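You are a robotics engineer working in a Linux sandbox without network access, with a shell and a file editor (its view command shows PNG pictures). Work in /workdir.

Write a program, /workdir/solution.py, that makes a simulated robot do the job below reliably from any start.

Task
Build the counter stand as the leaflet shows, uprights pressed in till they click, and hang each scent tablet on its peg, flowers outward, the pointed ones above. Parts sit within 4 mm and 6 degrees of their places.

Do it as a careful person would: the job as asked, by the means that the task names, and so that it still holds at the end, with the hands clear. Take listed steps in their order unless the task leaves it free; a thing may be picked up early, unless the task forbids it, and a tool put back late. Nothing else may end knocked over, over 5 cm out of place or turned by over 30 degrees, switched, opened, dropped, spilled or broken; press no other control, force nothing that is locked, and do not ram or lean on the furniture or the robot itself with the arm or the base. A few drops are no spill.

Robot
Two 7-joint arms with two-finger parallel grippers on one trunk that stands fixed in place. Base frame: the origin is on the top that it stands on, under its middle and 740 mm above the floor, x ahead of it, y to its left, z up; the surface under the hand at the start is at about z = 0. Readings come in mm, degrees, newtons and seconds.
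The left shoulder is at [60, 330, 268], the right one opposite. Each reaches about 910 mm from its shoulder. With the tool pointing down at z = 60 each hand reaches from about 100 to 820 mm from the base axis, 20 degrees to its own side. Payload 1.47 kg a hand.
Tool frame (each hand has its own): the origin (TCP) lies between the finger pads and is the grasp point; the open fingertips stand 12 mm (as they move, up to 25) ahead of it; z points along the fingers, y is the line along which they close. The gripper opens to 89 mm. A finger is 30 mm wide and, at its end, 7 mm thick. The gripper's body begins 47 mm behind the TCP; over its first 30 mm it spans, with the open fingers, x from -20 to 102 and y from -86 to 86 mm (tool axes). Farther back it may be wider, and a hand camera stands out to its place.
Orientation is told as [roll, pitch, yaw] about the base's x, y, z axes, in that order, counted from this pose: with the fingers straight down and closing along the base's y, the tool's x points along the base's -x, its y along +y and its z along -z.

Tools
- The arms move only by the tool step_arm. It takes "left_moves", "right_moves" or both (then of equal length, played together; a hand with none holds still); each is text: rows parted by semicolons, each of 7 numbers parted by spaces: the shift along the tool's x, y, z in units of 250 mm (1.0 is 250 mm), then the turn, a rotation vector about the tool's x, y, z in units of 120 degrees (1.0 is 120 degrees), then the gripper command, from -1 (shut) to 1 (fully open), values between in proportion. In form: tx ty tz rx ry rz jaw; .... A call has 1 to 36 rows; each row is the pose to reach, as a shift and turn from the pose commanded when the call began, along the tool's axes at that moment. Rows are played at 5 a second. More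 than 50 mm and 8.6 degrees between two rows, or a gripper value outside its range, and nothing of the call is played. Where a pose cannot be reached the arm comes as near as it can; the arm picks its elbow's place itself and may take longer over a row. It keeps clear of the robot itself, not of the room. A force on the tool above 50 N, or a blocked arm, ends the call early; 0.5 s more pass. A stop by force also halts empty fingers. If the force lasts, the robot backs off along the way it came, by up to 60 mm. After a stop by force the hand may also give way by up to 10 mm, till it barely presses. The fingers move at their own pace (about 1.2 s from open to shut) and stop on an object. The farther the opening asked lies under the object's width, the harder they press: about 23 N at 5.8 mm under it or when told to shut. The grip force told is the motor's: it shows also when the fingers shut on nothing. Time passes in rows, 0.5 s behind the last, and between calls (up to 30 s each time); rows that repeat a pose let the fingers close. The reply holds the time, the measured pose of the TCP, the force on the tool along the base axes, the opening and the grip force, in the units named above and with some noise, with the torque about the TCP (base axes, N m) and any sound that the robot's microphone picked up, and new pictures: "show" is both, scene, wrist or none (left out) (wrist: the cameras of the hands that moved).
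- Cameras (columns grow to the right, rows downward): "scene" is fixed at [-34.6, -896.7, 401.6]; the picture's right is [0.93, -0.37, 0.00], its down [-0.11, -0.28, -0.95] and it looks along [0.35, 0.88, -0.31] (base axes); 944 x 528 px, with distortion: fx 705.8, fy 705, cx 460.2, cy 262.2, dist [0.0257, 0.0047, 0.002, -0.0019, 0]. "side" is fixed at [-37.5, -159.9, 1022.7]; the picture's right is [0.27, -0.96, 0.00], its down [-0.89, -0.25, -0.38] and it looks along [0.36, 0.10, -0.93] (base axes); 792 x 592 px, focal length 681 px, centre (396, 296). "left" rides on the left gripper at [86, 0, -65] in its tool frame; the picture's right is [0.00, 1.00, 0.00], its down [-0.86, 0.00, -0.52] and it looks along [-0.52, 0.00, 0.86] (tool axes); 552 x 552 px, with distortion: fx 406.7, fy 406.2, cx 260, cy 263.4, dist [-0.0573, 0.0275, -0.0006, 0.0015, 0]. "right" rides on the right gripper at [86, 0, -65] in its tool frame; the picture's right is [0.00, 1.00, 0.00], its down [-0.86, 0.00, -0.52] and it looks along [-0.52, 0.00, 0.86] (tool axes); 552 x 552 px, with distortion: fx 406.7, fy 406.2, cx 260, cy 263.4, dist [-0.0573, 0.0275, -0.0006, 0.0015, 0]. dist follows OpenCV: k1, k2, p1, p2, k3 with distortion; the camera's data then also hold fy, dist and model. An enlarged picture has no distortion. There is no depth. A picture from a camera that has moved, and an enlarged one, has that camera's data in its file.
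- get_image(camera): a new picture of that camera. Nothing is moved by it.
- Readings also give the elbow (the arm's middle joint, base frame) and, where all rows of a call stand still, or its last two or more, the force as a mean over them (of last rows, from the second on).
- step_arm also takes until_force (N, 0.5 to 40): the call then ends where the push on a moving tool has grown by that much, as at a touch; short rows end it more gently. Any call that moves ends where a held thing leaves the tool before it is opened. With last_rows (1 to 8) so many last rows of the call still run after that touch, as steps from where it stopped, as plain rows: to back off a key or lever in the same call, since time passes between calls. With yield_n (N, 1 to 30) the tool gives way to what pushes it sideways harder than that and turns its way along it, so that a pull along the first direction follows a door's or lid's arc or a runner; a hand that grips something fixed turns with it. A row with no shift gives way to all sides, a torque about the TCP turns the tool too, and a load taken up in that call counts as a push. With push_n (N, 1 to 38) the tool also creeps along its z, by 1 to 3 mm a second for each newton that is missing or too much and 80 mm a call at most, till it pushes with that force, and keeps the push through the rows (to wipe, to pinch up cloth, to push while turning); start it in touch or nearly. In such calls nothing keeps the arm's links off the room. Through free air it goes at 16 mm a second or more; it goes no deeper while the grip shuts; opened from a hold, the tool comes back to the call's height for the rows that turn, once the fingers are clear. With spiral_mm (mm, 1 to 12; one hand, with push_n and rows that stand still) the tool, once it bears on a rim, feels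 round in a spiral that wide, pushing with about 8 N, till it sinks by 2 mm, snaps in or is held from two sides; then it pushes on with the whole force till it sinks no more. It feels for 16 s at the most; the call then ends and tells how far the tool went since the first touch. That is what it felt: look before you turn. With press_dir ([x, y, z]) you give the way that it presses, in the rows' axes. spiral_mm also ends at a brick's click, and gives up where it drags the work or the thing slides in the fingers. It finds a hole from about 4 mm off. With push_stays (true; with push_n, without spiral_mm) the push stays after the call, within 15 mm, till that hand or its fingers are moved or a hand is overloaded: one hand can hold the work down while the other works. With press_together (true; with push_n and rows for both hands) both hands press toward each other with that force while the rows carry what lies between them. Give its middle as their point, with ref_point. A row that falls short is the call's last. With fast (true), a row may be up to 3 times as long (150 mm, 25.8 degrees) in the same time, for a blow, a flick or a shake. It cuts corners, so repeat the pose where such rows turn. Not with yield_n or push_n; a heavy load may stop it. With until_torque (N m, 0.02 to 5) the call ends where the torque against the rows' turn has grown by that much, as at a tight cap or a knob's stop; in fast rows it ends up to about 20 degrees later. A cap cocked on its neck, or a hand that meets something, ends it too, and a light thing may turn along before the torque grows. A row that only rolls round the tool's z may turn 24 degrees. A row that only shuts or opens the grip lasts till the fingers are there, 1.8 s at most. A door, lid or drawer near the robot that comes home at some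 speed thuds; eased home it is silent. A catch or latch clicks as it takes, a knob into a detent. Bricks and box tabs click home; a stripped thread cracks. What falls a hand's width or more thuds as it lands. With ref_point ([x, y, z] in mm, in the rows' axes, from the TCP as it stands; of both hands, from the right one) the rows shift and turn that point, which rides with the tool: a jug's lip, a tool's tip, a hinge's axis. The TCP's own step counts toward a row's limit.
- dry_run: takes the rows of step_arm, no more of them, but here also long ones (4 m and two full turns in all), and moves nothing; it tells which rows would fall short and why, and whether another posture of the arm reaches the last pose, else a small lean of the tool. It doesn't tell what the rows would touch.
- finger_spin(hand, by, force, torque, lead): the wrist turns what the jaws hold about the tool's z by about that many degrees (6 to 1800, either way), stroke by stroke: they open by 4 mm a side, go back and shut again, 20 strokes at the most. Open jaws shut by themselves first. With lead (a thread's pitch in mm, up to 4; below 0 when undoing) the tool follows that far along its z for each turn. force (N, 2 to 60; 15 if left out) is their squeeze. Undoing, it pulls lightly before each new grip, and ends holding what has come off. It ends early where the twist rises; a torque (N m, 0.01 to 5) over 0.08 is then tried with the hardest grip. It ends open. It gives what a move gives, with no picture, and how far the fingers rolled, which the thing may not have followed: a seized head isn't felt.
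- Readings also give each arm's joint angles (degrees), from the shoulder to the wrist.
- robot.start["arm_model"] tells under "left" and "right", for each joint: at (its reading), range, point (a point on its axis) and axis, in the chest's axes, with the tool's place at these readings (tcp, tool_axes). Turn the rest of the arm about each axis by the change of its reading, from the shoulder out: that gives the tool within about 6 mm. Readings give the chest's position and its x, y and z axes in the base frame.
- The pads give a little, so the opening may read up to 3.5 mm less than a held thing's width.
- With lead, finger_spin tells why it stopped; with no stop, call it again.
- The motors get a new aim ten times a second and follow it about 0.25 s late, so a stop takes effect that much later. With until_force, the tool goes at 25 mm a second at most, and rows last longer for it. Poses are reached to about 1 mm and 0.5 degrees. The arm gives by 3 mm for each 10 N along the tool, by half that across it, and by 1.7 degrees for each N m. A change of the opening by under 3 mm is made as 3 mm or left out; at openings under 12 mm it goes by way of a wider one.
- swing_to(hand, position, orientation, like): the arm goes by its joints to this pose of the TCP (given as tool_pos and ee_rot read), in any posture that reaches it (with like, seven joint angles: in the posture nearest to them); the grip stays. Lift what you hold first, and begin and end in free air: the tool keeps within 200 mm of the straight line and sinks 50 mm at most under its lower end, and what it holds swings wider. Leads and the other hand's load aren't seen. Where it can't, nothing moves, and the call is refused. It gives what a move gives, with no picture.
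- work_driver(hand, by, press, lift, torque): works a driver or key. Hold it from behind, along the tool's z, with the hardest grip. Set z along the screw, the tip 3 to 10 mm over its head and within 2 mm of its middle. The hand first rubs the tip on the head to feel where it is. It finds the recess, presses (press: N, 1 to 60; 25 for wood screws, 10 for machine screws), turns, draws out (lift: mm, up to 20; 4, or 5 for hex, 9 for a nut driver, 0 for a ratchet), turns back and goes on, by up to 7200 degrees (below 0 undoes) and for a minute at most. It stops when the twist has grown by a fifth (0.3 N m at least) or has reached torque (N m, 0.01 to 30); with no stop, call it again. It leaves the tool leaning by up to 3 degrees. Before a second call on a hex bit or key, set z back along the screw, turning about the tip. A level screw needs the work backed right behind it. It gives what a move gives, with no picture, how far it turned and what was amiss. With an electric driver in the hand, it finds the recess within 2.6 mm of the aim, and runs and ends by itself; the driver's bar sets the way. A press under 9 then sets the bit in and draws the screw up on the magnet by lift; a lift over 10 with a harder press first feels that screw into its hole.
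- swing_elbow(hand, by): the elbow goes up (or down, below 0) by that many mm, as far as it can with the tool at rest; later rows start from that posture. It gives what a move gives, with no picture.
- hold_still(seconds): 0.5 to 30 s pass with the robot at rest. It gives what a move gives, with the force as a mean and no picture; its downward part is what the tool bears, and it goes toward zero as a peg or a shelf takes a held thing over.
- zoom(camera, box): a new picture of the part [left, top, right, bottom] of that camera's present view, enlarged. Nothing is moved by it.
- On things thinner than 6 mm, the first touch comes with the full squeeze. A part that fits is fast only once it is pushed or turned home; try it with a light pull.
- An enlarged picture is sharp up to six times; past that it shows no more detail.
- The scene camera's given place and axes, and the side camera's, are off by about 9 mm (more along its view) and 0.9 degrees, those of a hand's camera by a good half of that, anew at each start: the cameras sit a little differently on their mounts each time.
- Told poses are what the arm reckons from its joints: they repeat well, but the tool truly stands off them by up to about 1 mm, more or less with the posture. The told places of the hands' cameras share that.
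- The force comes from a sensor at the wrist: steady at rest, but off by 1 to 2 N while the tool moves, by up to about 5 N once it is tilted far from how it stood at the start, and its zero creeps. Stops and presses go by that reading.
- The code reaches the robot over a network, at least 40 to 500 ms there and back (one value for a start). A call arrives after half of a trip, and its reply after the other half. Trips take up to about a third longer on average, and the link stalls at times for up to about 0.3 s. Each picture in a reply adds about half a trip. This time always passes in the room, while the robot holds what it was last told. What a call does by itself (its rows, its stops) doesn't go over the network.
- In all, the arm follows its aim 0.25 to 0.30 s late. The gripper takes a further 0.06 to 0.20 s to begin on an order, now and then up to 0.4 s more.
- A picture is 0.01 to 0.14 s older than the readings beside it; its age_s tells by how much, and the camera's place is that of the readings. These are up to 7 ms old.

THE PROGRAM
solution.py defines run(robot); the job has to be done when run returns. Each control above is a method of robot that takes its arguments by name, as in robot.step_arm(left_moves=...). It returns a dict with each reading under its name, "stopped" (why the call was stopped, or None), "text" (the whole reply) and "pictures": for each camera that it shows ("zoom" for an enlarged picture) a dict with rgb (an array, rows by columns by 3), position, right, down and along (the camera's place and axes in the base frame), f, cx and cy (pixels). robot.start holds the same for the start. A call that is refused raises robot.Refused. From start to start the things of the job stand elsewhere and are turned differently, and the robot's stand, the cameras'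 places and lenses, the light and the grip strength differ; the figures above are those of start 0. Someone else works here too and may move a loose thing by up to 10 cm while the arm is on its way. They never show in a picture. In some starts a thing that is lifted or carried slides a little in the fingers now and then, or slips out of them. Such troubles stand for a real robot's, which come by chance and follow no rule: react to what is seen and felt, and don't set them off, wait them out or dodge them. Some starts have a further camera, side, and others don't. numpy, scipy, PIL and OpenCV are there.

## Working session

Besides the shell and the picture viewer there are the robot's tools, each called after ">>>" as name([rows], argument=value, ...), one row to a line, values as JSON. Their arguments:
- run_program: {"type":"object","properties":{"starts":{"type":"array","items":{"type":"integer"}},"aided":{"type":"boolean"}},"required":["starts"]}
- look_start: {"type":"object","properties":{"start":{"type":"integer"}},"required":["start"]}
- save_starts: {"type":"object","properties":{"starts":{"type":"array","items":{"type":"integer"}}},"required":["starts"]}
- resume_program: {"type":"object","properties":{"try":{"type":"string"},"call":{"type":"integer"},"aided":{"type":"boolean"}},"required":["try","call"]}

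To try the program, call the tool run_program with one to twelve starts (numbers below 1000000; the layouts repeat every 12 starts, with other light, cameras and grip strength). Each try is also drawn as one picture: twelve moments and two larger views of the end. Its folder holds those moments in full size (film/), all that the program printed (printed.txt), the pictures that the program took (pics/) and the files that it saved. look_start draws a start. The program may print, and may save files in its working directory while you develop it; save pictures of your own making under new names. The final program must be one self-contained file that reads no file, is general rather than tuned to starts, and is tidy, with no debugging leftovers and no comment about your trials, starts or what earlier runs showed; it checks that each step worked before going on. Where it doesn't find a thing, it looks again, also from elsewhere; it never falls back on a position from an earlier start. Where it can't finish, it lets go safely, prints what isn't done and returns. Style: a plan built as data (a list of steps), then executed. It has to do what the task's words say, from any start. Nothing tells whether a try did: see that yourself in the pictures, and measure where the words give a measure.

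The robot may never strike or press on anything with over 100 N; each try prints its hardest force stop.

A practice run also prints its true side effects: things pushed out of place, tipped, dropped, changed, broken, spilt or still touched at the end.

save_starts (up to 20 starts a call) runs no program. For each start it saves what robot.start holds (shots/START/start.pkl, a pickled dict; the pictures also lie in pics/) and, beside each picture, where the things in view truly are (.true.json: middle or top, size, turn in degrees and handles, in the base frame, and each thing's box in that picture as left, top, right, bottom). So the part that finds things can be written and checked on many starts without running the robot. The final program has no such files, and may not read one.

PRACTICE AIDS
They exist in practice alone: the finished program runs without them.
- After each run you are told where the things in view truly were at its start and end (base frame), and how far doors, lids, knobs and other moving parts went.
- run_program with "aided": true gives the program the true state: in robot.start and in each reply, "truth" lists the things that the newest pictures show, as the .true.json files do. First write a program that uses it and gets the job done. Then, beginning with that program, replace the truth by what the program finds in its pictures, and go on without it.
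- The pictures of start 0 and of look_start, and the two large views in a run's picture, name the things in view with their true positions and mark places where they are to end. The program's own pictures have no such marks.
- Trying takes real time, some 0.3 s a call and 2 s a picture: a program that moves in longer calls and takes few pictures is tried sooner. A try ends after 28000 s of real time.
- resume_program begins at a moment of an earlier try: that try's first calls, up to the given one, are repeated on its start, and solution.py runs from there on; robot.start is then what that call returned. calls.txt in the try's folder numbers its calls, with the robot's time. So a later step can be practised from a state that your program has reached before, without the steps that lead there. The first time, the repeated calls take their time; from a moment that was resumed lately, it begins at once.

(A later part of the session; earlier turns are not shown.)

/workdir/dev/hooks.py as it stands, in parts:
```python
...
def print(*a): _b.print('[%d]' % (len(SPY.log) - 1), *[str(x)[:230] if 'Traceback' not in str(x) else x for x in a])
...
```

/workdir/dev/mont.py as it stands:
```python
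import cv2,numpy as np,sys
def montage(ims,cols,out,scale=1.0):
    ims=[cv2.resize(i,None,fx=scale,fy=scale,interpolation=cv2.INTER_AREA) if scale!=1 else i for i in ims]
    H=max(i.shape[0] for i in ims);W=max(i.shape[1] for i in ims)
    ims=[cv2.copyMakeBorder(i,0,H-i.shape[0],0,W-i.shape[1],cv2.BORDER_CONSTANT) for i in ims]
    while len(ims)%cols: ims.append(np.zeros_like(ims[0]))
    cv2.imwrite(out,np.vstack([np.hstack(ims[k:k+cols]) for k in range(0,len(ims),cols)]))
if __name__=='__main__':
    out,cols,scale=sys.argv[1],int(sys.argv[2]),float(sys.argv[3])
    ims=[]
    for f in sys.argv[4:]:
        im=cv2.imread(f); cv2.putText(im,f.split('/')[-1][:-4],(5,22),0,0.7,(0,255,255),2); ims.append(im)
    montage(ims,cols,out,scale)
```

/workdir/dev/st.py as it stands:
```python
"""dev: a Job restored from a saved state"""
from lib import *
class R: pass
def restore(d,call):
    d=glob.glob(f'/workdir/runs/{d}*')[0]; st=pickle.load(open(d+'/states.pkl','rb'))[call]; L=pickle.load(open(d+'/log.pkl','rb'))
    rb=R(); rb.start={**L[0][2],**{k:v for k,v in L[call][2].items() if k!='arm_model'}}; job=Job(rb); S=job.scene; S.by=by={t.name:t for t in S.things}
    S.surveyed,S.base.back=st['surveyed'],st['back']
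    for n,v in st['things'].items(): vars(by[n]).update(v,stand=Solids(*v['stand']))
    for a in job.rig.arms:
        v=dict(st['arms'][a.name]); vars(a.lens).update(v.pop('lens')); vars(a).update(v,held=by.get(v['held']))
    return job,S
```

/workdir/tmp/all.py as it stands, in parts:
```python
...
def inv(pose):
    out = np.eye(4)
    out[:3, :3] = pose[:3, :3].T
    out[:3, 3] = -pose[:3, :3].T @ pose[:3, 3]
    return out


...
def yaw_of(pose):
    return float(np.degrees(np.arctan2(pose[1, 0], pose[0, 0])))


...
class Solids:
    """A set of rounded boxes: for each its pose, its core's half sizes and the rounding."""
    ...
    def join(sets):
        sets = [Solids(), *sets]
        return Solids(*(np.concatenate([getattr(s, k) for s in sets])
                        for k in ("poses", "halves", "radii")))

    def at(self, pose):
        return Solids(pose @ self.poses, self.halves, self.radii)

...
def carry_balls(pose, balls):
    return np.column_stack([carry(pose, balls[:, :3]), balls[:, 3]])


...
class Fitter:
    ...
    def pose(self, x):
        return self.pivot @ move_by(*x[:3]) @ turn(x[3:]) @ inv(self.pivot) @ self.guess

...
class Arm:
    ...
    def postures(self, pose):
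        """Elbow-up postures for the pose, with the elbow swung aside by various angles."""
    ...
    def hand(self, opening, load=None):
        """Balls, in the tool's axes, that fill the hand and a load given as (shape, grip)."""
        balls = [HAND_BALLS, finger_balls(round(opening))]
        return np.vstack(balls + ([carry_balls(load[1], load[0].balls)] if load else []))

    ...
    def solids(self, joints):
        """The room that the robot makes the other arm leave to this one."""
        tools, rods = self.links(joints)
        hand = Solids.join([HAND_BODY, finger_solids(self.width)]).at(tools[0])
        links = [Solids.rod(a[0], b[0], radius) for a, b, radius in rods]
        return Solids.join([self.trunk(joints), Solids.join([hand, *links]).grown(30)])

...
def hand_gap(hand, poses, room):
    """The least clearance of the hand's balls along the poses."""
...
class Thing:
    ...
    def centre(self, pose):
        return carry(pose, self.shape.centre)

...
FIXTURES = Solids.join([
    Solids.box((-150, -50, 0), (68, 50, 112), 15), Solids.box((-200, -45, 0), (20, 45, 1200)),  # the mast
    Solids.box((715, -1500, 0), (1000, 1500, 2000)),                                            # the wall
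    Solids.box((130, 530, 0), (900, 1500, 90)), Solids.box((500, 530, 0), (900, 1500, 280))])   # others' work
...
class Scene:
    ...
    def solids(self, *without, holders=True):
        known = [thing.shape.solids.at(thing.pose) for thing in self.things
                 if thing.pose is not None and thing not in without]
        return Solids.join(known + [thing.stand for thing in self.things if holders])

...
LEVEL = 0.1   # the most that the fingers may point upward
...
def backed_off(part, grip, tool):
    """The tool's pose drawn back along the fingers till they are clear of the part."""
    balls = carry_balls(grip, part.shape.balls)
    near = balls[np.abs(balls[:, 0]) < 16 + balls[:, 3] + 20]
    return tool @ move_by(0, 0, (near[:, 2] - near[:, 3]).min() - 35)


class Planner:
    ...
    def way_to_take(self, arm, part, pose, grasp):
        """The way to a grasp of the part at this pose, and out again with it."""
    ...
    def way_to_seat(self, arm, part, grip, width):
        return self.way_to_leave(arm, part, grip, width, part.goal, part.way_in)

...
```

```bash
cd /workdir; cat src/05_arm.py
```

```text
# ---------------------------------------------------------------- the arms

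SHOULDER, UPPER_ARM, ELBOW, WRIST, FLANGE = 1, 2, 3, 5, 6   # joints whose points are used
SWIVELS = (0, -15, 15, -30, 30, -45, 45, -60, 60)
LIMIT_MARGIN = np.array([6, 8, 8, 2, 8, 12, 5])
CLEARANCE = 25.0                  # what a swinging arm keeps from everything
PARKED = (-160, 18, 65, 80, 0, 85, 90)   # out to the side, with the shoulder's bulge turned away
RAISED = (-20, 0, 70, 0, 120)            # the middle joints, with the hand high up and near the shoulder
HAND_BALLS = HAND_BODY.balls(26) + (0, 0, 0, 2.0)


class Arm:
    """One arm: its kinematics, what it last read, and what it was last told."""

    def __init__(self, name, start):
        model, axes = start["arm_model"][name], start["chest axes"]
        chest = frame(start["chest position"], axes[0], axes[2])
        self.name, self.lens = name, Lens()
        self.rest = np.array(model["at"], float)
        self.low, self.high = np.array(model["range"], float).T
        self.points = carry(chest, model["point"])
        self.axes = unit(model["axis"]) @ chest[:3, :3].T
        self.rest_tool = chest @ frame(model["tcp"], model["tool_axes"][0], model["tool_axes"][2])
        self.cross = np.cross(np.eye(3), self.axes[:, None])
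        self.shoulder = self.points[SHOULDER]
        foot = self.shoulder * (1, 1, 0)
        self.column = Solids.rod(foot, self.shoulder, 80)   # with the room that the robot keeps from it
        self.read(start)
        self.aim, self.opening = self.tool, FULL_OPENING
        self.held = self.grip = self.pinch = None   # the part in the fingers, its pose there, its width
        self.way_out = []                           # the poses that lead back into free air
        self.resting = False                        # whether it is parked
        self.barred = []                            # postures that it couldn't be brought to

    def read(self, reply):
        def reading(key):
            return np.array(reply[f"{self.name}_{key}"], float)
        self.tool = tool_pose(reading("tool_pos"), reading("ee_rot"))
        self.joints, self.force = reading("joint angles"), reading("contact_force")
        self.width = float(reading("grip_width"))

    def chain(self, joints):
        """For rows of joint angles: the tool's poses, and the joints' points and axes."""
        a = np.radians(np.atleast_2d(joints) - self.rest)[..., None, None]
        turns = np.eye(3) + np.sin(a) * self.cross + (1 - np.cos(a)) * (self.cross @ self.cross)
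        links = np.tile(np.eye(4), (len(a), 7, 1, 1))
        links[..., :3, :3] = turns
        links[..., :3, 3] = self.points - (turns @ self.points[..., None])[..., 0]
        for k in range(1, 7):
            links[:, k] = links[:, k - 1] @ links[:, k]
        points = (links[..., :3, :3] @ self.points[..., None])[..., 0] + links[..., :3, 3]
        axes = (links[..., :3, :3] @ self.axes[..., None])[..., 0]
        return links[:, 6] @ self.rest_tool, points, axes

    def solve(self, joints, pose, swivels=None, rounds=8):
        """Least joint steps to the pose, as the arm takes them, and which rows get there."""
        for _ in range(rounds):
            tools, points, axes = self.chain(joints)
            turns = Rotation.from_matrix(pose[:3, :3] @ tools[:, :3, :3].transpose(0, 2, 1))
            error = np.hstack([(pose[:3, 3] - tools[:, :3, 3]) / 500, turns.as_rotvec()])
            reached = np.abs(error).max(1) < 5e-4
            slopes = np.dstack([np.cross(axes, tools[:, None, :3, 3] - points) / 500, axes])
            if swivels is not None:
                reach = unit(points[:, WRIST] - self.shoulder)
                level = unit(np.cross(Z, reach))
                a = np.radians(swivels)[:, None]
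                across = np.cos(a) * level + np.sin(a) * np.cross(reach, level)
                elbow = np.cross(axes, points[:, ELBOW, None] - points) * (np.arange(7) < 3)[:, None]
                slopes = np.dstack([slopes, np.einsum("njk,nk->nj", elbow, across) / 500])
                error = np.c_[error, np.einsum("nk,nk->n", self.shoulder - points[:, ELBOW], across) / 500]
            elif reached.all():
                break
            normal = slopes.transpose(0, 2, 1) @ slopes + 1e-4 * np.eye(error.shape[1])
            step = np.degrees(slopes @ np.linalg.solve(normal, error[..., None]))[..., 0]
            joints = joints + step / np.maximum(np.abs(step).max(1, keepdims=True) / 25, 1)
        return joints, reached

    def postures(self, pose):
        """Elbow-up postures for the pose, with the elbow swung aside by various angles."""
        offset = pose[:3, 3] - self.shoulder
        if norm(offset - 245 * pose[:3, 2]) > 715:
            return np.zeros((0, 7))
        radius = norm(offset[:2])
        seeds = np.array([(np.degrees(np.arctan2(offset[1], offset[0])) * self.axes[0, 2],
                           np.interp(radius, (250, 700), (-40, 40)), 0,
                           np.interp(radius, (250, 700), (150, 60)), 0, 70, roll)
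                          for roll in range(-180, 180, 30)])
        best = (self.chain(seeds)[0][:, :3, :3] * pose[:3, :3]).sum((1, 2)).argmax()
        joints, _ = self.solve(seeds[[best] * len(SWIVELS)], pose, SWIVELS, 11)
        joints, reached = self.solve(joints, pose)
        joints[:, ::2] = (joints[:, ::2] + 180) % 360 - 180
        for barred in self.barred:
            reached &= np.abs(joints - barred).max(1) > 10
        return joints[reached & (self.leeway(joints) > 0) & (np.abs(joints[:, 2]) < 80)]

    def strain(self, path):
        """How unhandy a joint path is: twisted, near a limit, or far from the present posture."""
        path = np.atleast_2d(path)
        return (0.05 * np.abs(path[:, [2, 4]]).max(0).sum() + 0.01 * np.abs(path[0] - self.joints).max()
                - 0.3 * min(self.leeway(path).min(), 12))

    def leeway(self, joints):
        """Degrees to spare before a joint nears its limit, or the arm is fully stretched or folded."""
        spare = (np.minimum(joints - self.low, self.high - joints) - LIMIT_MARGIN).min(-1)
        folded = 178.5 - 10.5 * ramp(joints[..., 2], 15, 45) - joints[..., 3]
        return np.minimum(spare, np.minimum(joints[..., 3] - 20, folded))

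    def follow(self, joints, poses):
        """The joint paths through the poses, from those of the postures that can follow them."""
        paths = joints[:, None]
        for pose in poses:
            if len(paths):
                joints, reached = self.solve(paths[:, -1], pose)
                good = reached & (self.leeway(joints) > 0) & (np.abs(joints - paths[:, -1]).max(1) < 20)
                paths = np.concatenate([paths, joints[:, None]], 1)[good]
        return list(paths[:, 1:])

    def links(self, joints):
        """The tool's poses, and the arm's links as rods: two ends and a radius each."""
        tools, p, axes = self.chain(joints)
        forearm = p[:, WRIST] + axes[:, 4] * ((p[:, ELBOW] - p[:, WRIST]) * axes[:, 4]).sum(1)[:, None]
        return tools, [(p[:, SHOULDER], p[:, UPPER_ARM], 62), (p[:, ELBOW], forearm, 74),
                       (forearm, p[:, WRIST], 58),
                       (p[:, WRIST] - 25 * axes[:, 5], p[:, WRIST] + 25 * axes[:, 5], 54)]

    def hand(self, opening, load=None):
        """Balls, in the tool's axes, that fill the hand and a load given as (shape, grip)."""
        balls = [HAND_BALLS, finger_balls(round(opening))]
        return np.vstack(balls + ([carry_balls(load[1], load[0].balls)] if load else []))

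    @property
    def load(self):
        return (self.held.shape, self.grip) if self.held else None

    def holds(self):
        return self.held is not None and abs(self.width - self.pinch) < 3.5

    def trunk(self, joints):
        """The column and the shoulder's bulge, with the room that the robot keeps from them."""
        bulge = self.shoulder - 60 * np.sign(self.shoulder[1]) * self.chain(joints)[2][0, SHOULDER]
        return Solids.join([self.column, Solids.rod(self.shoulder, bulge, 84)])

    def solids(self, joints):
        """The room that the robot makes the other arm leave to this one."""
        tools, rods = self.links(joints)
        hand = Solids.join([HAND_BODY, finger_solids(self.width)]).at(tools[0])
        links = [Solids.rod(a[0], b[0], radius) for a, b, radius in rods]
        return Solids.join([self.trunk(joints), Solids.join([hand, *links]).grown(30)])

    def gaps(self, path, room, hand=None):
        """The clearance at each posture of a path: of the links, and of the hand's balls if given."""
        tools, rods = self.links(path)
        balls = np.concatenate([np.dstack([a[:, None] + np.linspace(0, 1, 7)[:, None] * (b - a)[:, None],
                                           np.full((len(a), 7), radius)]) for a, b, radius in rods], 1)
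        for k, tool in enumerate(tools):
            gap = room.gap(balls[k])
            if hand is not None:
                at = carry_balls(tool, hand)
                upper = Solids.rod(rods[0][0][k], rods[0][1][k], 63)
                gap = min(gap, room.gap(at), Solids.join([self.column, upper]).gap(at))
            yield gap


@functools.cache
def finger_balls(opening):
    return finger_solids(opening).balls()


def between(start, end, step=20.0, angle=6.0):
    """Poses at even steps along the straight way from start to end, without the start."""
    shift, rotvec = end[:3, 3] - start[:3, 3], rotvec_of(end @ inv(start))
    count = int(max(np.ceil(norm(shift) / step), np.ceil(norm(rotvec) / angle), 1))
    return [move_by(*shift * t) @ turn(rotvec * t, start[:3, 3]) @ start
            for t in np.arange(1, count + 1) / count]


def through(poses, step=20.0, angle=6.0):
    return [poses[0]] + [p for a, b in zip(poses, poses[1:]) for p in between(a, b, step, angle)]


def hand_gap(hand, poses, room):
    """The least clearance of the hand's balls along the poses."""
    least = np.inf
    for pose in through(poses, 7.0, 3.0)[::-1]:
        least = min(least, room.gap(carry_balls(pose, hand)))
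        if least < 0:
            break
    return least


def line_up(arm, poses, room):
    """The best joint path for straight moves through the poses, or None."""
    way = through(poses)
    for path in sorted(arm.follow(arm.postures(way[0]), way), key=arm.strain):
        if all(gap > 6 for gap in arm.gaps(path, room)) and min(arm.gaps(path[::3], Solids(), HAND_BALLS)) > 8:
            return path
    return None


def swing_is_clear(arm, start, end, room, hand, wanted):
    """Whether the even joint move between two postures keeps the wanted clearance."""
    count = int(np.abs((end - start) * (1, 1, 0.8, 0.8, 0.5, 0.5, 0.3)).sum() / 3) + 3
    path = np.linspace(start, end, count)
    tools = arm.chain(path)[0]
    order = np.argsort(np.arange(count) * 0.618 % 1)
    return all(gap >= wanted(tools[k]) for k, gap in zip(order, arm.gaps(path[order], room, hand)))


def shortest_chain(nodes, is_clear):
    """The shortest chain of clear legs from the first node to the second, or None."""
    cost = np.linalg.norm((nodes[:, None] - nodes) * (1, 1, 1, 1, 0.6, 0.6, 0.4), axis=-1) + 25
    clear = set()
    for _ in range(400):
        before = dijkstra(cost, indices=0, return_predecessors=True)[1]
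        if before[1] < 0:
            break
        stops = [1]
        while stops[0]:
            stops.insert(0, before[stops[0]])
        for leg in (leg for leg in zip(stops, stops[1:]) if leg not in clear):
            if not is_clear(*nodes[list(leg)]):
                cost[leg] = cost[leg[::-1]] = 0
                break
            clear.add(leg)
        else:
            return list(nodes[stops[1:]])
    return None


def route(arm, goal, room, random):
    """Postures to swing through to the goal, by the shortest clear way that is found, or None."""
    nodes, hand = [arm.joints, goal], arm.hand(arm.width, arm.load)
    ends = list(zip(nodes, arm.chain(nodes)[0], arm.gaps(nodes, room, hand)))

    def wanted(tool):
        return min(CLEARANCE, *(gap - 2 + 0.12 * norm(tool[:3, 3] - end[:3, 3]) for _, end, gap in ends))

    def is_clear(start, end):
        return swing_is_clear(arm, start, end, room, hand, wanted)
    for (joints, tool, _), lift in itertools.product(ends, (50, 110, 190, 280)):
        nodes += [path[-1] for path in arm.follow(joints[None], between(tool, shifted(tool, lift * Z), 25))]
    nodes += [np.array([joints[0], *RAISED, joints[6]]) for joints in np.linspace(*nodes[:2], 4)]
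    for _ in range(5):
        stops = shortest_chain(np.array(nodes), is_clear)
        if stops:
            return stops
        for _ in range(20):
            a, b = (nodes[k] for k in random.integers(len(nodes), size=2))
            node = a + (b - a) * random.random() + random.normal(size=7) * (14, 12, 6, 12, 6, 10, 25)
            if arm.leeway(node) > 0 and next(arm.gaps(node, room, hand)) >= CLEARANCE:
                nodes.append(node)
    return None


def short_legs(arm, start, end):
    """Splits a joint move till the tool stays near the straight line of each piece."""
    places = arm.chain(np.linspace(start, end, 9))[0][:, :3, 3]
    bulge = np.linalg.norm(places - np.linspace(places[0], places[-1], 9), axis=1).max()
    if bulge < 90 and places[:, 2].min() > places[[0, -1], 2].min() - 25:
        return [end]
    middle = (start + end) / 2
    return short_legs(arm, start, middle) + short_legs(arm, middle, end)


class Setback(Exception):
    """Something didn't go as planned; the step is taken up again from what is then seen."""


class NoWay(Setback):
    """The arm can't get there from where it is."""


class Rig:
    """The robot's controls, in terms of poses."""

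    def __init__(self, robot):
        self.robot = robot
        self.arms = [Arm(name, robot.start) for name in HANDS]
        self.heard, self.random = "", np.random.default_rng(0)

    def other(self, arm):
        return next(other for other in self.arms if other is not arm)

    def note(self, reply):
        for arm in self.arms:
            arm.read(reply)
        return reply

    def play(self, arm, poses, **options):
        """One call of step_arm through these poses."""
        rows = []
        for pose in poses:
            change = inv(arm.aim) @ pose
            values = [*change[:3, 3] / 250, *rotvec_of(change) / 120, 2 * arm.opening / FULL_OPENING - 1]
            rows.append(" ".join(f"{value:.5f}" for value in values))
        try:
            reply = self.note(self.robot.step_arm(**{arm.name + "_moves": ";".join(rows)}, **options))
        except self.robot.Refused as refusal:
            raise Setback(f"a move was refused: {refusal}") from refusal
        self.heard += str(reply.get("heard") or "")
        way = through([arm.aim, *poses], 0.5) if reply["stopped"] else poses[-1:]
        arm.aim = min(way, key=lambda pose: norm(pose[:3, 3] - arm.tool[:3, 3]))
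        if {"push_n", "yield_n"} & set(options) or norm(arm.aim[:3, 3] - arm.tool[:3, 3]) > 4 + norm(arm.force) / 2:
            arm.aim = arm.tool
        return reply

    def glide(self, arm, *poses, step=25.0, **options):
        """Straight moves through the poses; tells whether the tool got to the last one."""
        way = through([arm.aim, *poses], step, 6.0)[1:]
        for first in range(0, len(way), 36):
            if self.play(arm, way[first:first + 36], **options)["stopped"]:
                return False
        return True

    def move(self, arm, *poses):
        """Straight moves through free air."""
        if not self.glide(arm, *poses):
            raise Setback("the hand was stopped on its way")

    def ease(self, arm, *poses, force=8.0):
        """Slow straight moves close to things, which end at the first touch."""
        if not self.glide(arm, *poses, step=5.0, until_force=force):
            raise Setback("the hand met something on its way")

    def set_fingers(self, arm, opening):
        arm.opening = min(opening, FULL_OPENING)
        self.play(arm, [arm.aim] * 2)

    def look(self, arm, at_load=False):
        """A picture from the hand's camera; what the hand holds only blocks it, unless it is looked at."""
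        picture = self.play(arm, [arm.aim], show="wrist")["pictures"][arm.name]
        blinds = [each.trunk(each.joints).grown(-22) for each in self.arms]
        if arm.held and not at_load:
            blinds.append(arm.held.shape.solids.at(arm.tool @ arm.grip))
        return View(picture, arm.lens, arm.width, Solids.join(blinds))

    def swing(self, arm, joints, pose=None, splits=3):
        """An even joint move; one that is refused is made in halves."""
        pose = arm.chain(joints)[0][0] if pose is None else pose
        try:
            reply = self.note(self.robot.swing_to(
                hand=arm.name, position=pose[:3, 3].tolist(), orientation=tool_angles(pose).tolist(),
                like=joints.tolist()))
        except self.robot.Refused as refusal:
            if not splits:
                raise NoWay(f"a swing was refused: {refusal}") from refusal
            self.swing(arm, (arm.joints + joints) / 2, None, splits - 1)
            return self.swing(arm, joints, pose, splits - 1)
        arm.aim = arm.tool if reply["stopped"] else pose
        if reply["stopped"]:
            raise Setback(f"a swing was stopped: {reply['stopped']}")

    def travel(self, arm, joints, pose, room):
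        """Takes the arm through free air to a posture, with the tool at the pose."""
        stops = route(arm, joints, room, self.random)
        try:
            if stops is None:
                raise NoWay("no clear way was found for the arm")
            legs = [leg for a, b in zip([arm.joints] + stops, stops) for leg in short_legs(arm, a, b)]
            for leg in legs[:-1]:
                self.swing(arm, leg)
            self.swing(arm, joints, pose)
        except NoWay:
            arm.barred.append(joints)
            raise
```

```bash
cd /workdir; export OMP_NUM_THREADS=1; cat > dev/t80.py <<'E'
from st import *
job,S=restore('025_start156',160); p=S.by['plain rail']; 
if p.pose is None: p.pose=p.last_seen
pl=job.planner
print(p.pose.round(2), p.centre(p.pose))
for t in S.things:
    if t.pose is not None and t is not p: print(t.name,t.pose[:3,3].round(),round(yaw_of(t.pose)), 'gap %.0f'%Solids.join([t.shape.solids.at(t.pose),t.stand]).gap(carry_balls(p.pose,p.shape.balls)))
print('fixtures gap',FIXTURES.gap(carry_balls(p.pose,p.shape.balls)))
for arm in job.rig.arms:
  for i,g in enumerate(p.grasps):
    tool=p.pose@g.tool
    if tool[2,2]>LEVEL or abs(g.tool[2,2])<0.3: continue
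    room=pl.room(arm,p); grip=inv(g.tool)
    gap=hand_gap(arm.hand(g.opening),[backed_off(p,grip,tool),tool],Solids.join([room,p.shape.solids.at(p.pose)]))
    w=pl.way_to_take(arm,p,p.pose,g)
    print(arm.name,i,'at',tool[:3,3].round(),'appr',tool[:3,2].round(2),'x',tool[:3,0].round(2),'gap %.1f'%gap,'postures',len(arm.postures(tool)),'way',w is not None, 'seat', w and pl.way_to_seat(arm,p,grip,g.width) is not None)
E
python dev/t80.py; sed -n 1,197p src/02_shapes.py | grep -n -i -A14 "HAND_BODY"
```

```text
[[  0.16   0.99   0.   102.06]
 [ -0.99   0.16  -0.    21.49]
 [ -0.    -0.     1.    -0.35]
 [  0.     0.     0.     1.  ]] [102.06  21.49  10.65]
base [354. -74.  -0.] -87 gap 40
leaflet [ 456. -308.    1.] -88 gap 40
left tall upright [390.  66.   8.] -87 gap 40
right tall upright [ 403. -210.    8.] -87 gap 40
left short upright [336.  64.   8.] -87 gap 40
right short upright [ 349. -212.    8.] -87 gap 40
slotted rail [539.  99.   1.] -79 gap 40
pink arched tablet [ 265. -388.    6.] -98 gap 40
yellow arched tablet [ 171. -306.    6.] -99 gap 40
blue arched tablet [ 328. -329.    6.] -97 gap 40
green arched tablet [ 212. -380.    6.] -98 gap 40
purple pointed tablet [ 160. -372.    6.] -99 gap 40
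green pointed tablet [ 318. -397.    6.] -98 gap 40
pink pointed tablet [ 223. -314.    6.] -98 gap 40
yellow pointed tablet [ 276. -322.    6.] -98 gap 40
header sign [214. 228.   6.] -112 gap 40
fixtures gap 0.3769017813629105
left 0 at [102.  21.  29.] appr [-0.  0. -1.] x [-0.16  0.99  0.  ] gap -23.0 postures 0 way False seat None
left 1 at [102.  21.  29.] appr [-0.  0. -1.] x [ 0.16 -0.99 -0.  ] gap -23.0 postures 1 way False seat None
left 2 at [102.  21.  31.] appr [ 0.04 -0.26 -0.97] x [-0.16  0.95 -0.26] gap -23.4 postures 0 way False seat None
left 3 at [102.  21.  31.] appr [ 0.04 -0.26 -0.97] x [ 0.16 -0.95  0.26] gap -23.1 postures 1 way False seat None
left 4 at [102.  21.  31.] appr [-0.04  0.26 -0.97] x [-0.16  0.95  0.26] gap -23.0 postures 0 way False seat None
left 5 at [102.  21.  31.] appr [-0.04  0.26 -0.97] x [ 0.16 -0.95 -0.26] gap -23.0 postures 1 way False seat None
left 16 at [92. 82. 29.] appr [-0.  0. -1.] x [-0.16  0.99  0.  ] gap 1.0 postures 2 way False seat None
left 17 at [92. 82. 29.] appr [-0.  0. -1.] x [ 0.16 -0.99 -0.  ] gap -4.8 postures 3 way False seat None
left 18 at [92. 82. 32.] appr [ 0.06 -0.34 -0.94] x [-0.15  0.93 -0.34] gap 4.6 postures 2 way False seat None
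left 19 at [92. 82. 32.] appr [ 0.06 -0.34 -0.94] x [ 0.15 -0.93  0.34] gap 4.6 postures 2 way False seat None
left 24 at [112. -39.  29.] appr [-0.  0. -1.] x [-0.16  0.99  0.  ] gap -12.8 postures 0 way False seat None
left 25 at [112. -39.  29.] appr [-0.  0. -1.] x [ 0.16 -0.99 -0.  ] gap -11.8 postures 1 way False seat None
left 26 at [112. -39.  32.] appr [-0.06  0.34 -0.94] x [-0.15  0.93  0.34] gap -3.3 postures 0 way False seat None
left 27 at [112. -39.  32.] appr [-0.06  0.34 -0.94] x [ 0.15 -0.93 -0.34] gap 1.1 postures 1 way False seat None
left 32 at [ 82. 143.  29.] appr [-0.  0. -1.] x [-0.16  0.99  0.  ] gap 4.5 postures 0 way False seat None
left 33 at [ 82. 143.  29.] appr [-0.  0. -1.] x [ 0.16 -0.99 -0.  ] gap 4.5 postures 0 way False seat None
left 34 at [ 82. 143.  32.] appr [ 0.06 -0.34 -0.94] x [-0.15  0.93 -0.34] gap 4.6 postures 0 way False seat None
left 35 at [ 82. 143.  32.] appr [ 0.06 -0.34 -0.94] x [ 0.15 -0.93  0.34] gap 4.6 postures 0 way False seat None
left 40 at [ 122. -100.   29.] appr [-0.  0. -1.] x [-0.16  0.99  0.  ] gap 4.4 postures 0 way False seat None
left 41 at [ 122. -100.   29.] appr [-0.  0. -1.] x [ 0.16 -0.99 -0.  ] gap 4.4 postures 1 way False seat None
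left 42 at [ 122. -100.   32.] appr [-0.06  0.34 -0.94] x [-0.15  0.93  0.34] gap 4.6 postures 2 way False seat None
left 43 at [ 122. -100.   32.] appr [-0.06  0.34 -0.94] x [ 0.15 -0.93 -0.34] gap 4.6 postures 3 way False seat None
right 0 at [102.  21.  29.] appr [-0.  0. -1.] x [-0.16  0.99  0.  ] gap -23.0 postures 1 way False seat None
right 1 at [102.  21.  29.] appr [-0.  0. -1.] x [ 0.16 -0.99 -0.  ] gap -23.0 postures 1 way False seat None
right 2 at [102.  21.  31.] appr [ 0.04 -0.26 -0.97] x [-0.16  0.95 -0.26] gap -23.4 postures 1 way False seat None
right 3 at [102.  21.  31.] appr [ 0.04 -0.26 -0.97] x [ 0.16 -0.95  0.26] gap -23.1 postures 1 way False seat None
right 4 at [102.  21.  31.] appr [-0.04  0.26 -0.97] x [-0.16  0.95  0.26] gap -23.0 postures 1 way False seat None
right 5 at [102.  21.  31.] appr [-0.04  0.26 -0.97] x [ 0.16 -0.95 -0.26] gap -23.0 postures 1 way False seat None
right 16 at [92. 82. 29.] appr [-0.  0. -1.] x [-0.16  0.99  0.  ] gap 1.0 postures 1 way False seat None
right 17 at [92. 82. 29.] appr [-0.  0. -1.] x [ 0.16 -0.99 -0.  ] gap -4.8 postures 1 way False seat None
right 18 at [92. 82. 32.] appr [ 0.06 -0.34 -0.94] x [-0.15  0.93 -0.34] gap 4.6 postures 1 way False seat None
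right 19 at [92. 82. 32.] appr [ 0.06 -0.34 -0.94] x [ 0.15 -0.93  0.34] gap 4.6 postures 0 way False seat None
right 24 at [112. -39.  29.] appr [-0.  0. -1.] x [-0.16  0.99  0.  ] gap -12.8 postures 3 way False seat None
right 25 at [112. -39.  29.] appr [-0.  0. -1.] x [ 0.16 -0.99 -0.  ] gap -11.8 postures 2 way False seat None
right 26 at [112. -39.  32.] appr [-0.06  0.34 -0.94] x [-0.15  0.93  0.34] gap -3.3 postures 2 way False seat None
right 27 at [112. -39.  32.] appr [-0.06  0.34 -0.94] x [ 0.15 -0.93 -0.34] gap 1.1 postures 2 way False seat None
right 32 at [ 82. 143.  29.] appr [-0.  0. -1.] x [-0.16  0.99  0.  ] gap -5.3 postures 9 way False seat None
right 33 at [ 82. 143.  29.] appr [-0.  0. -1.] x [ 0.16 -0.99 -0.  ] gap 4.5 postures 8 way False seat None
right 34 at [ 82. 143.  32.] appr [ 0.06 -0.34 -0.94] x [-0.15  0.93 -0.34] gap -31.5 postures 9 way False seat None
right 35 at [ 82. 143.  32.] appr [ 0.06 -0.34 -0.94] x [ 0.15 -0.93  0.34] gap -31.5 postures 7 way False seat None
right 40 at [ 122. -100.   29.] appr [-0.  0. -1.] x [-0.16  0.99  0.  ] gap 4.4 postures 4 way False seat None
right 41 at [ 122. -100.   29.] appr [-0.  0. -1.] x [ 0.16 -0.99 -0.  ] gap 4.4 postures 3 way False seat None
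right 42 at [ 122. -100.   32.] appr [-0.06  0.34 -0.94] x [-0.15  0.93  0.34] gap 4.6 postures 0 way False seat None
right 43 at [ 122. -100.   32.] appr [-0.06  0.34 -0.94] x [ 0.15 -0.93 -0.34] gap 4.6 postures 0 way False seat None
193:HAND_BODY = Solids.join([
194-    Solids.box((-23, -53, -75), (29, 53, -47), 9), Solids.box((-30, -53, -115), (33, 53, -62), 16),
195-    Solids.box((-36, -50, -155), (36, 50, -100), 24), Solids.rod((0, 0, -150), (0, 0, -255), 39),
196-    Solids.box((-59, -22, -120), (-33, 22, -81), 7),
197-    Solids.rod((40, 0, -120), (85, 0, -93), 7), Solids.box((74, -15, -100), (112, 15, -64), 10)])
```

View /workdir/runs/025_start156/film.png

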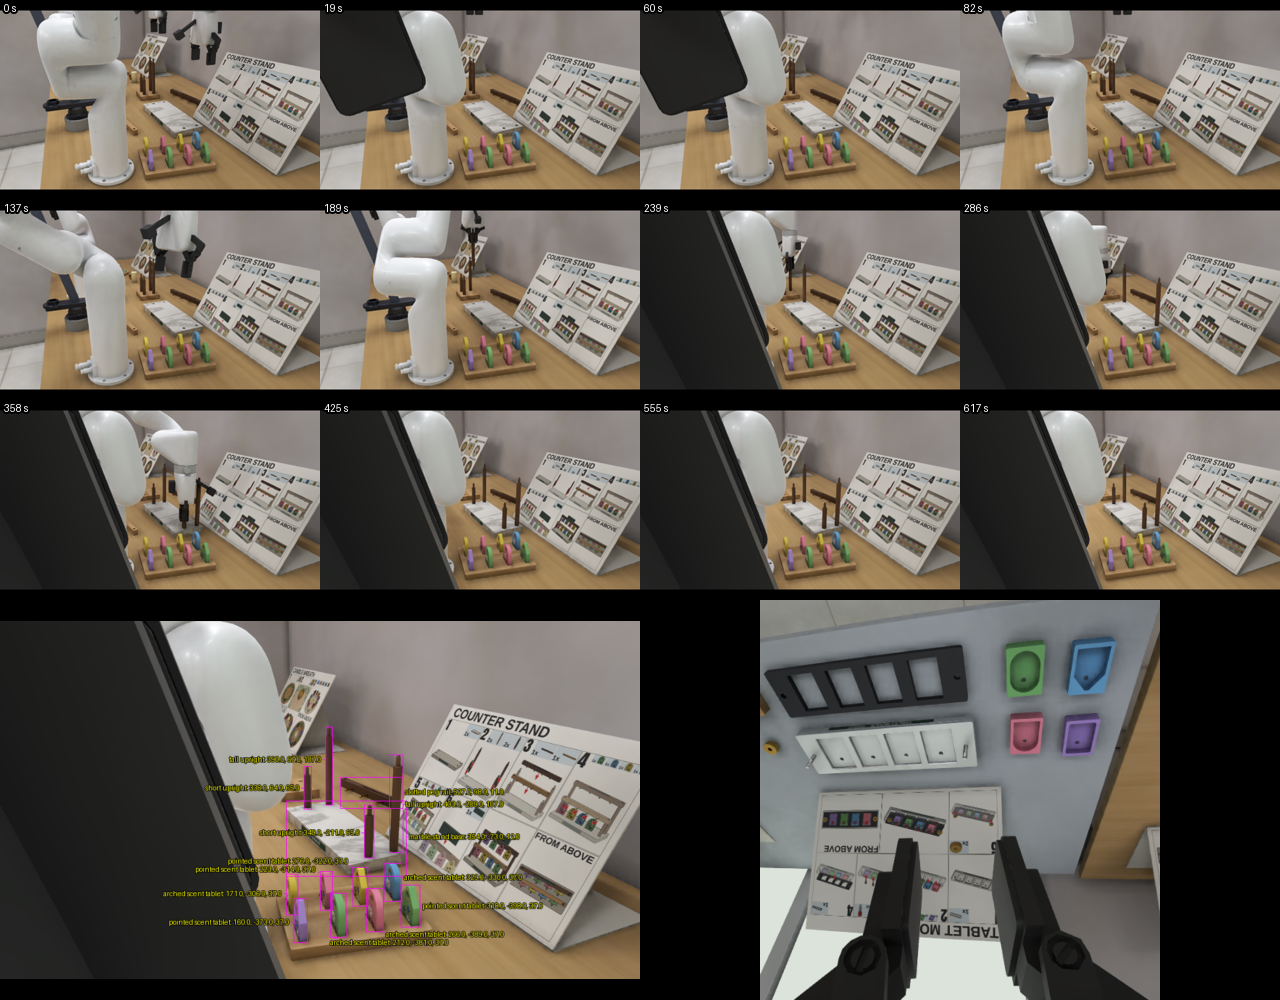

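```bash
cd /workdir; ls runs/025_start156/pics | tail -32 | tr '\n' ' '; cat dev/t40.py
```

```text
190_left.json 190_left.png 194_left.json 194_left.png 198_left.json 198_left.png 201_left.json 201_left.png 204_left.json 204_left.png 209_left.json 209_left.png 212_left.json 212_left.png 214_left.json 214_left.png 217_left.json 217_left.png 220_left.json 220_left.png 222_left.json 222_left.png 229_left.json 229_left.png 232_left.json 232_left.png 235_left.json 235_left.png 240_left.json 240_left.png 242_left.json 242_left.png # t40.py RUN:call ...   overlays of the fits of a look
from lib import *
ims=[]
for a in sys.argv[1:]:
  d,k=a.split(':')
  for k,r,v,S,truth in looks(d,[int(k)]):
    part=S.by[r['part']] if r['part'] else None; fs=[]; load=Solids()
    if r['held']:
        part=S.by[r['held']]
        for sp in GRIP_PLAYS:
            f=fit(part.shape,v.tool@r['grip'],[v],sp,S.solids(holders=False),v.tool)
            e=inv(v.tool)@f.pose; print(k,'grip score %.2f tint %.2f share %.2f'%(f.score,f.tint,f.share),(e-r['grip'])[:3,3],rotvec_of(e@inv(r['grip'])))
        fs.append(f); load=part.shape.solids.at(r['tool']@r['grip'])
    elif part and part.pose is not None:
        f=S.refit(part,part.pose,[v]); fs.append(f); print(k,part.name,'score %.2f tint %.2f share %.2f'%(f.score,f.tint,f.share),desc(part.pose),'->',desc(f.pose),part.miss(f.pose,part.pose))
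        if truth: t=min(truth,key=lambda t:norm(np.array(t['centre'])-part.centre(f.pose))); print('    truth',t['name'],t['centre'],t['yaw'],t['foot_top_z'])
    if r['caller']=='seat':
        for t in {S.base,part.support}:
            f=S.refit(t,t.pose,[v],SUPPORT_PLAY,load); fs.append(f); print(k,t.name,'score %.2f tint %.2f share %.2f'%(f.score,f.tint,f.share),(f.pose-t.pose)[:3,3],rotvec_of(f.pose@inv(t.pose)))
    im=overlay(v,fs,1); cv2.putText(im,str(k),(5,20),0,.7,(0,0,255),2); ims.append(im)
while len(ims)%3: ims.append(ims[0]*0)
cv2.imwrite('tmp/a.png',np.vstack([np.hstack(ims[i:i+3]) for i in range(0,len(ims),3)]))
```

```bash
cd /workdir; python - <<'E'
import cv2,numpy as np
ims=[cv2.imread(f'runs/025_start156/pics/{k}_left.png') for k in (190,194,198,201,204,209)]
cv2.imwrite('tmp/a.png',np.vstack([np.hstack(ims[:3]),np.hstack(ims[3:])]))
E
```

```text
(no output)
```

View /workdir/tmp/a.png

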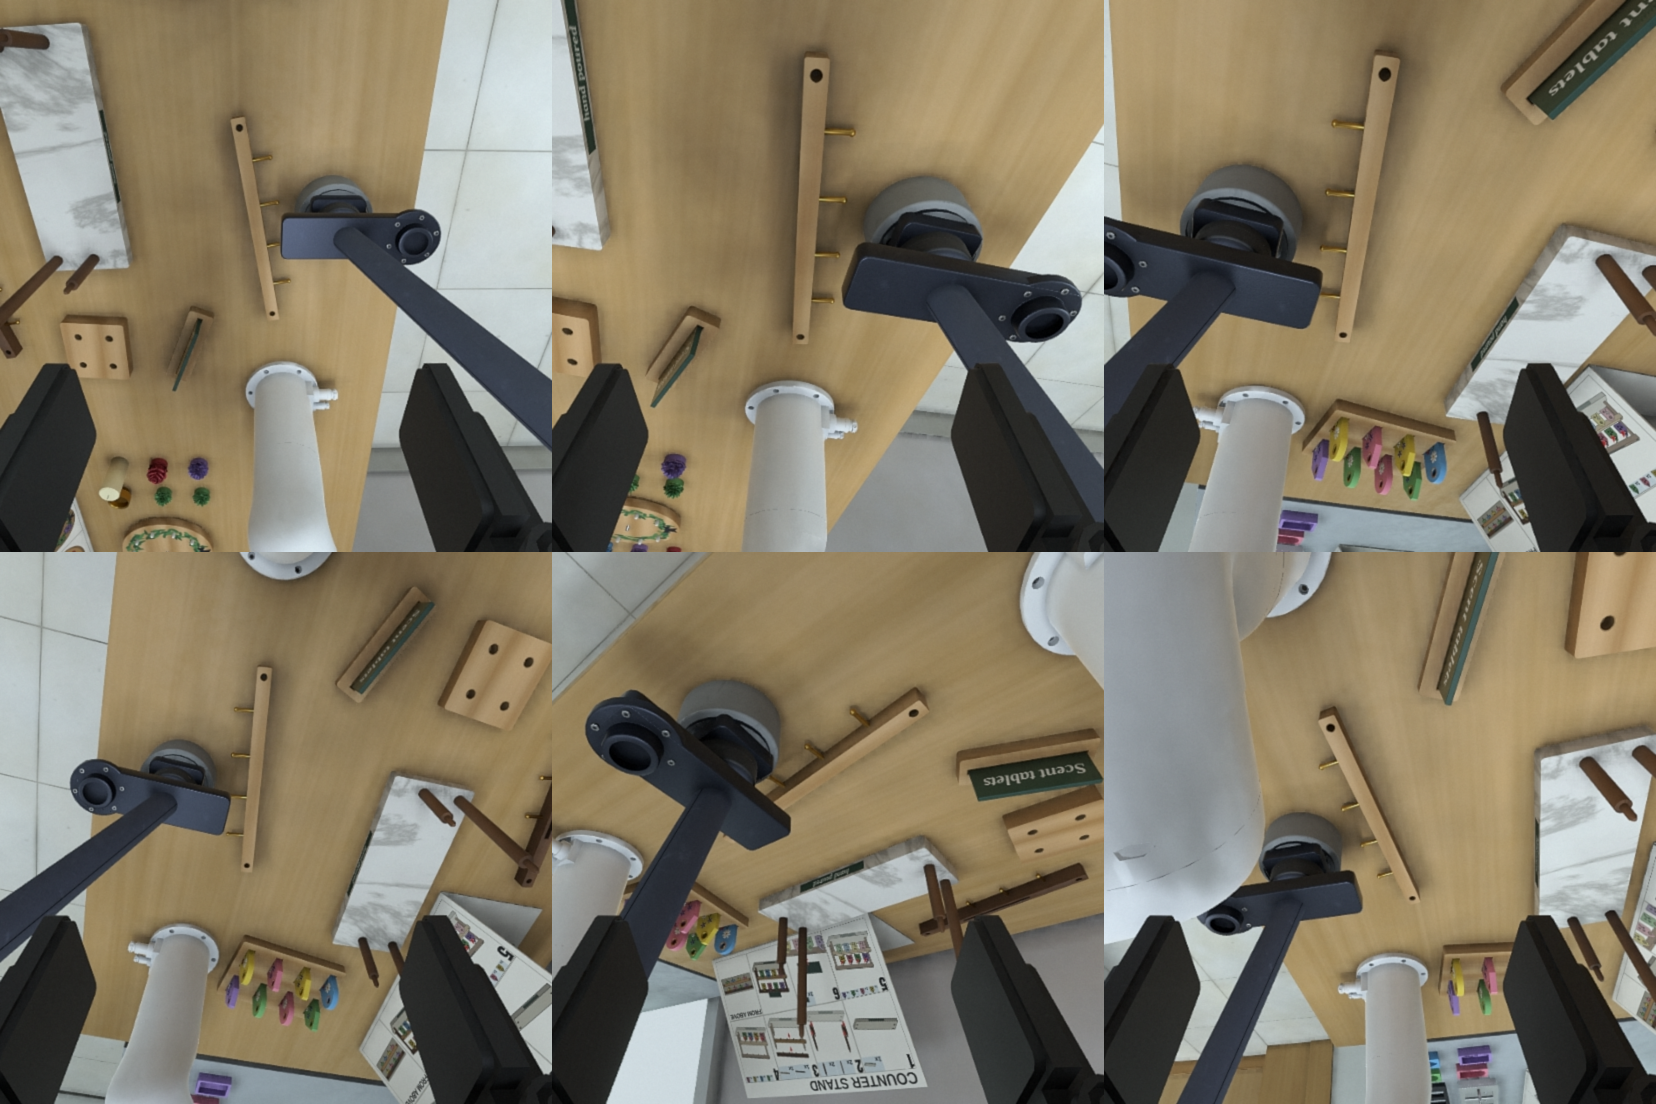

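```bash
cd /workdir; export OMP_NUM_THREADS=1; sed -n 1,184p src/01_geometry.py | sed -n '95,184p'; cat dev/lib.py | head -70
```

```text
FINGERS_DOWN = np.diag([-1.0, 1.0, -1.0])


def tool_pose(position, angles):
    pose = move_by(*position)
    pose[:3, :3] = Rotation.from_euler("xyz", angles, degrees=True).as_matrix() @ FINGERS_DOWN
    return pose


def tool_angles(pose):
    return Rotation.from_matrix(pose[:3, :3] @ FINGERS_DOWN).as_euler("xyz", degrees=True)


class Solids:
    """A set of rounded boxes: for each its pose, its core's half sizes and the rounding."""

    def __init__(self, poses=(), halves=(), radii=()):
        self.poses = np.reshape(poses, (-1, 4, 4)).astype(float)
        self.halves = np.reshape(halves, (-1, 3)).astype(float)
        self.radii = np.reshape(radii, -1).astype(float)

    @staticmethod
    def box(low, high, radius=0.0):
        low, high = np.minimum(low, high), np.maximum(low, high)
        return Solids(move_by(*(low + high) / 2), np.maximum((high - low) / 2 - radius, 0), radius)

    @staticmethod
    def rod(a, b, radius):
        a, b = np.asarray(a, float), np.asarray(b, float)
        side = X if abs(unit(b - a)[0]) < 0.9 else Y
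        return Solids(frame((a + b) / 2, side, b - a), (0, 0, norm(b - a) / 2), radius)

    @staticmethod
    def join(sets):
        sets = [Solids(), *sets]
        return Solids(*(np.concatenate([getattr(s, k) for s in sets])
                        for k in ("poses", "halves", "radii")))

    def at(self, pose):
        return Solids(pose @ self.poses, self.halves, self.radii)

    def grown(self, by):
        return Solids(self.poses, self.halves, self.radii + by)

    def local(self, points):
        """The points in each box's own axes: boxes x points x 3."""
        return (points[None] - self.poses[:, None, :3, 3]) @ self.poses[:, :3, :3]

    def gap(self, balls):
        """The least distance from any of the balls (x, y, z, radius) to any of the boxes."""
        if not len(self.radii) or not len(balls):
            return np.inf
        low, high = balls[:, :3].min(0), balls[:, :3].max(0)
        extent = (np.abs(self.poses[:, :3, :3]) @ self.halves[..., None])[..., 0]
        apart = np.abs(self.poses[:, :3, 3] - (low + high) / 2) - extent - (high - low) / 2
        near = np.linalg.norm(np.maximum(apart, 0), axis=1) - self.radii < balls[:, 3].max() + 40
        if not near.any():
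            return 40.0
        some = Solids(self.poses[near], self.halves[near], self.radii[near])
        out = np.maximum(np.abs(some.local(balls[:, :3])) - some.halves[:, None], 0)
        distance = np.sqrt(np.einsum("bpk,bpk->bp", out, out))
        return min(float((distance - some.radii[:, None] - balls[:, 3]).min()), 40.0)

    def hides(self, points, eye, rounding=1.0, margin=0.0):
        """Which points lie behind a box as seen from the eye."""
        if not len(self.radii) or not len(points):
            return np.zeros(len(points), bool)
        half = np.maximum(self.halves + rounding * self.radii[:, None] + margin, 0)[:, None]
        start = self.local(points)
        way = self.local(eye[None]) - start
        way = np.where(np.abs(way) < 1e-9, 1e-9, way)
        a, b = (-half - start) / way, (half - start) / way
        enter, leave = np.minimum(a, b).max(-1), np.maximum(a, b).min(-1)
        return ((enter < leave) & (leave > 0) & (enter < 1)).any(0)

    def balls(self, largest=20.0):
        """Balls that fill the boxes."""
        out = []
        for pose, half, radius in zip(self.poses, self.halves, self.radii):
            size = half + radius
            r = max(min(size.min(), largest), radius)
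            axes = [np.linspace(r - s, s - r, int(np.ceil(2 * (s - r) / max(1.3 * r, 7))) + 1)
                    if s > r + 0.3 else [0.0] for s in size]
            centres = carry(pose, list(itertools.product(*axes)))
            out.append(np.column_stack([centres, np.full(len(centres), r)]))
        return np.vstack(out)


def carry_balls(pose, balls):
    return np.column_stack([carry(pose, balls[:, :3]), balls[:, 3]])
"""dev: loads the sources as one module"""
import glob,pickle,json,sys,time,os
exec(compile(''.join(open(f).read() for f in sorted(glob.glob('/workdir/src/*.py'))),'/workdir/tmp/all.py','exec'))
open('/workdir/tmp/all.py','w').write(''.join(open(f).read() for f in sorted(glob.glob('/workdir/src/*.py'))))
sys.path.insert(0,'/workdir/dev')
from mont import montage
np.set_printoptions(suppress=True,precision=2,linewidth=200)
def view_of(pic,lens,width=88.7):
    told=frame(pic['position'],pic['right'],pic['along'])
    return View(pic,lens,width)
def load_view(path,lens,width=88.7):
    pic=json.load(open(path+'.json')); pic['rgb']=cv2.imread(path+'.png')[...,::-1]
    return view_of(pic,lens,width)
def overlay(view,fits,scale=2,crop=False):
    im=cv2.resize(view.smooth.astype(np.uint8)[...,::-1],None,fx=scale,fy=scale,interpolation=cv2.INTER_CUBIC); P=[]
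    for f in fits:
        for e,off,clear in f.matches:
            if e.view is not view: continue
            for p,o,c in zip(e.pixels,off,clear):
                q=((p+.5)*scale-.5); P.append(q)
                cv2.circle(im,tuple((q*8).astype(int)),8,(0,255,0) if abs(o)<.8 and c>.5 else (0,255,255) if abs(o)<1.6 and c>.5 else (0,0,255),-1,cv2.LINE_AA,3)
    if crop and P:
        lo=np.maximum(np.min(P,0)-25,0).astype(int); hi=(np.max(P,0)+25).astype(int); im=im[lo[1]:hi[1],lo[0]:hi[0]]
    return im
def desc(p): return '%s yaw %.2f tilt %.2f'%(p[:3,3],yaw_of(p),angle_between(p[:3,2],Z))
def load_run(d):
    L=pickle.load(open(glob.glob(f'/workdir/runs/{d}*/log.pkl')[0],'rb'))
    for n,kw,r in L:
        if isinstance(r,dict):
            for p in r['pictures'].values(): p['rgb']=cv2.imdecode(p['rgb'],1)
    return L
def load_survey(d):
    L=load_run(d); tags,truth=pickle.load(open(glob.glob(f'/workdir/runs/{d}*/tags.pkl')[0],'rb'))
    lens={h:Lens() for h in HANDS}; V=[]
    for i,tag in tags:
        (h,p),=L[i][2]['pictures'].items(); v=View(p,lens[h],88.7); v.tag,v.hand=tag,h; V.append(v)
    return V,lens,truth
def bgr(v): return v.smooth.astype(np.uint8)[...,::-1].copy()
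SURVEYS=sorted(d.split('/')[-1] for d in glob.glob('/workdir/runs/00[89]_*'))
def truth_things(truth):
    """name -> list of poses (foot frames)"""
    out={}
    for t in truth:
        n=t['name']; p=placed(*t['centre'][:2],t['foot_top_z'][0],t['yaw'])
        if 'rail' in n: p=p@move_by(0,13,0)
        if not any(norm(p[:3,3]-q[:3,3])<5 for q in out.get(n,[])): out.setdefault(n,[]).append(p)
    return out
RACK=[('yellow',0),('purple',1),('pink',1),('green',0),('yellow',1),('pink',0),('blue',0),('green',1)]
def true_parts(truth):
    T=truth_things(truth); out=[]
    tabs=T['arched scent tablet']+T['pointed scent tablet']; R=inv(tabs[0])
    tabs.sort(key=lambda p:(round((R@p)[1,3]/53),(R@p)[0,3]))
    out+=[(f'{c} {"pointed" if k else "arched"}',tablet_shape(k,c),p) for (c,k),p in zip(RACK,tabs)]
    out+=[('base',base_shape(),T['marble stand base'][0]),('sign',sign_shape(),T['header sign'][0]),('plain',rail_shape(False),T['plain peg rail'][0]),('slotted',rail_shape(True),T['slotted peg rail'][0])]
    out+=[(n,upright_shape(l),p) for n,l in(('short',114),('tall',198)) for p in T[n+' upright']]
    return out
LENSES=pickle.load(open('/workdir/tmp/lenses.pkl','rb'))
def looks(d,ks=None):
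    """(call, record, view, scene, truth) for each recorded look"""
    d=glob.glob(f'/workdir/runs/{d}*')[0]; L=pickle.load(open(d+'/log.pkl','rb')); rec=pickle.load(open(d+'/rec.pkl','rb'))
    for k,r in rec.items():
        if ks is not None and k not in ks: continue
        p=L[k][2]['pictures'][r['arm']]; lens=Lens(); lens.error,lens.table=LENSES.get((d.split('/')[-1],r['arm']),r['error']),r['table']
        S=Scene(); B=[Arm(h,L[0][2]).trunk(np.array(L[k][2][h+'_joint angles'])).grown(-22) for h in HANDS]
        if r['held'] and r['caller']=='views_of': B.append(next(t for t in S.things if t.name==r['held']).shape.solids.at(r['tool']@r['grip']))
        v=View(dict(p,rgb=cv2.imdecode(p['rgb'],1)),lens,r['width'],Solids.join(B)); S.surveyed=r['surveyed']
        for t in S.things: t.pose,t.placed=r['things'][t.name]
        S.by={t.name:t for t in S.things}
        yield k,r,v,S,L[k][2].get('truth',[])
```

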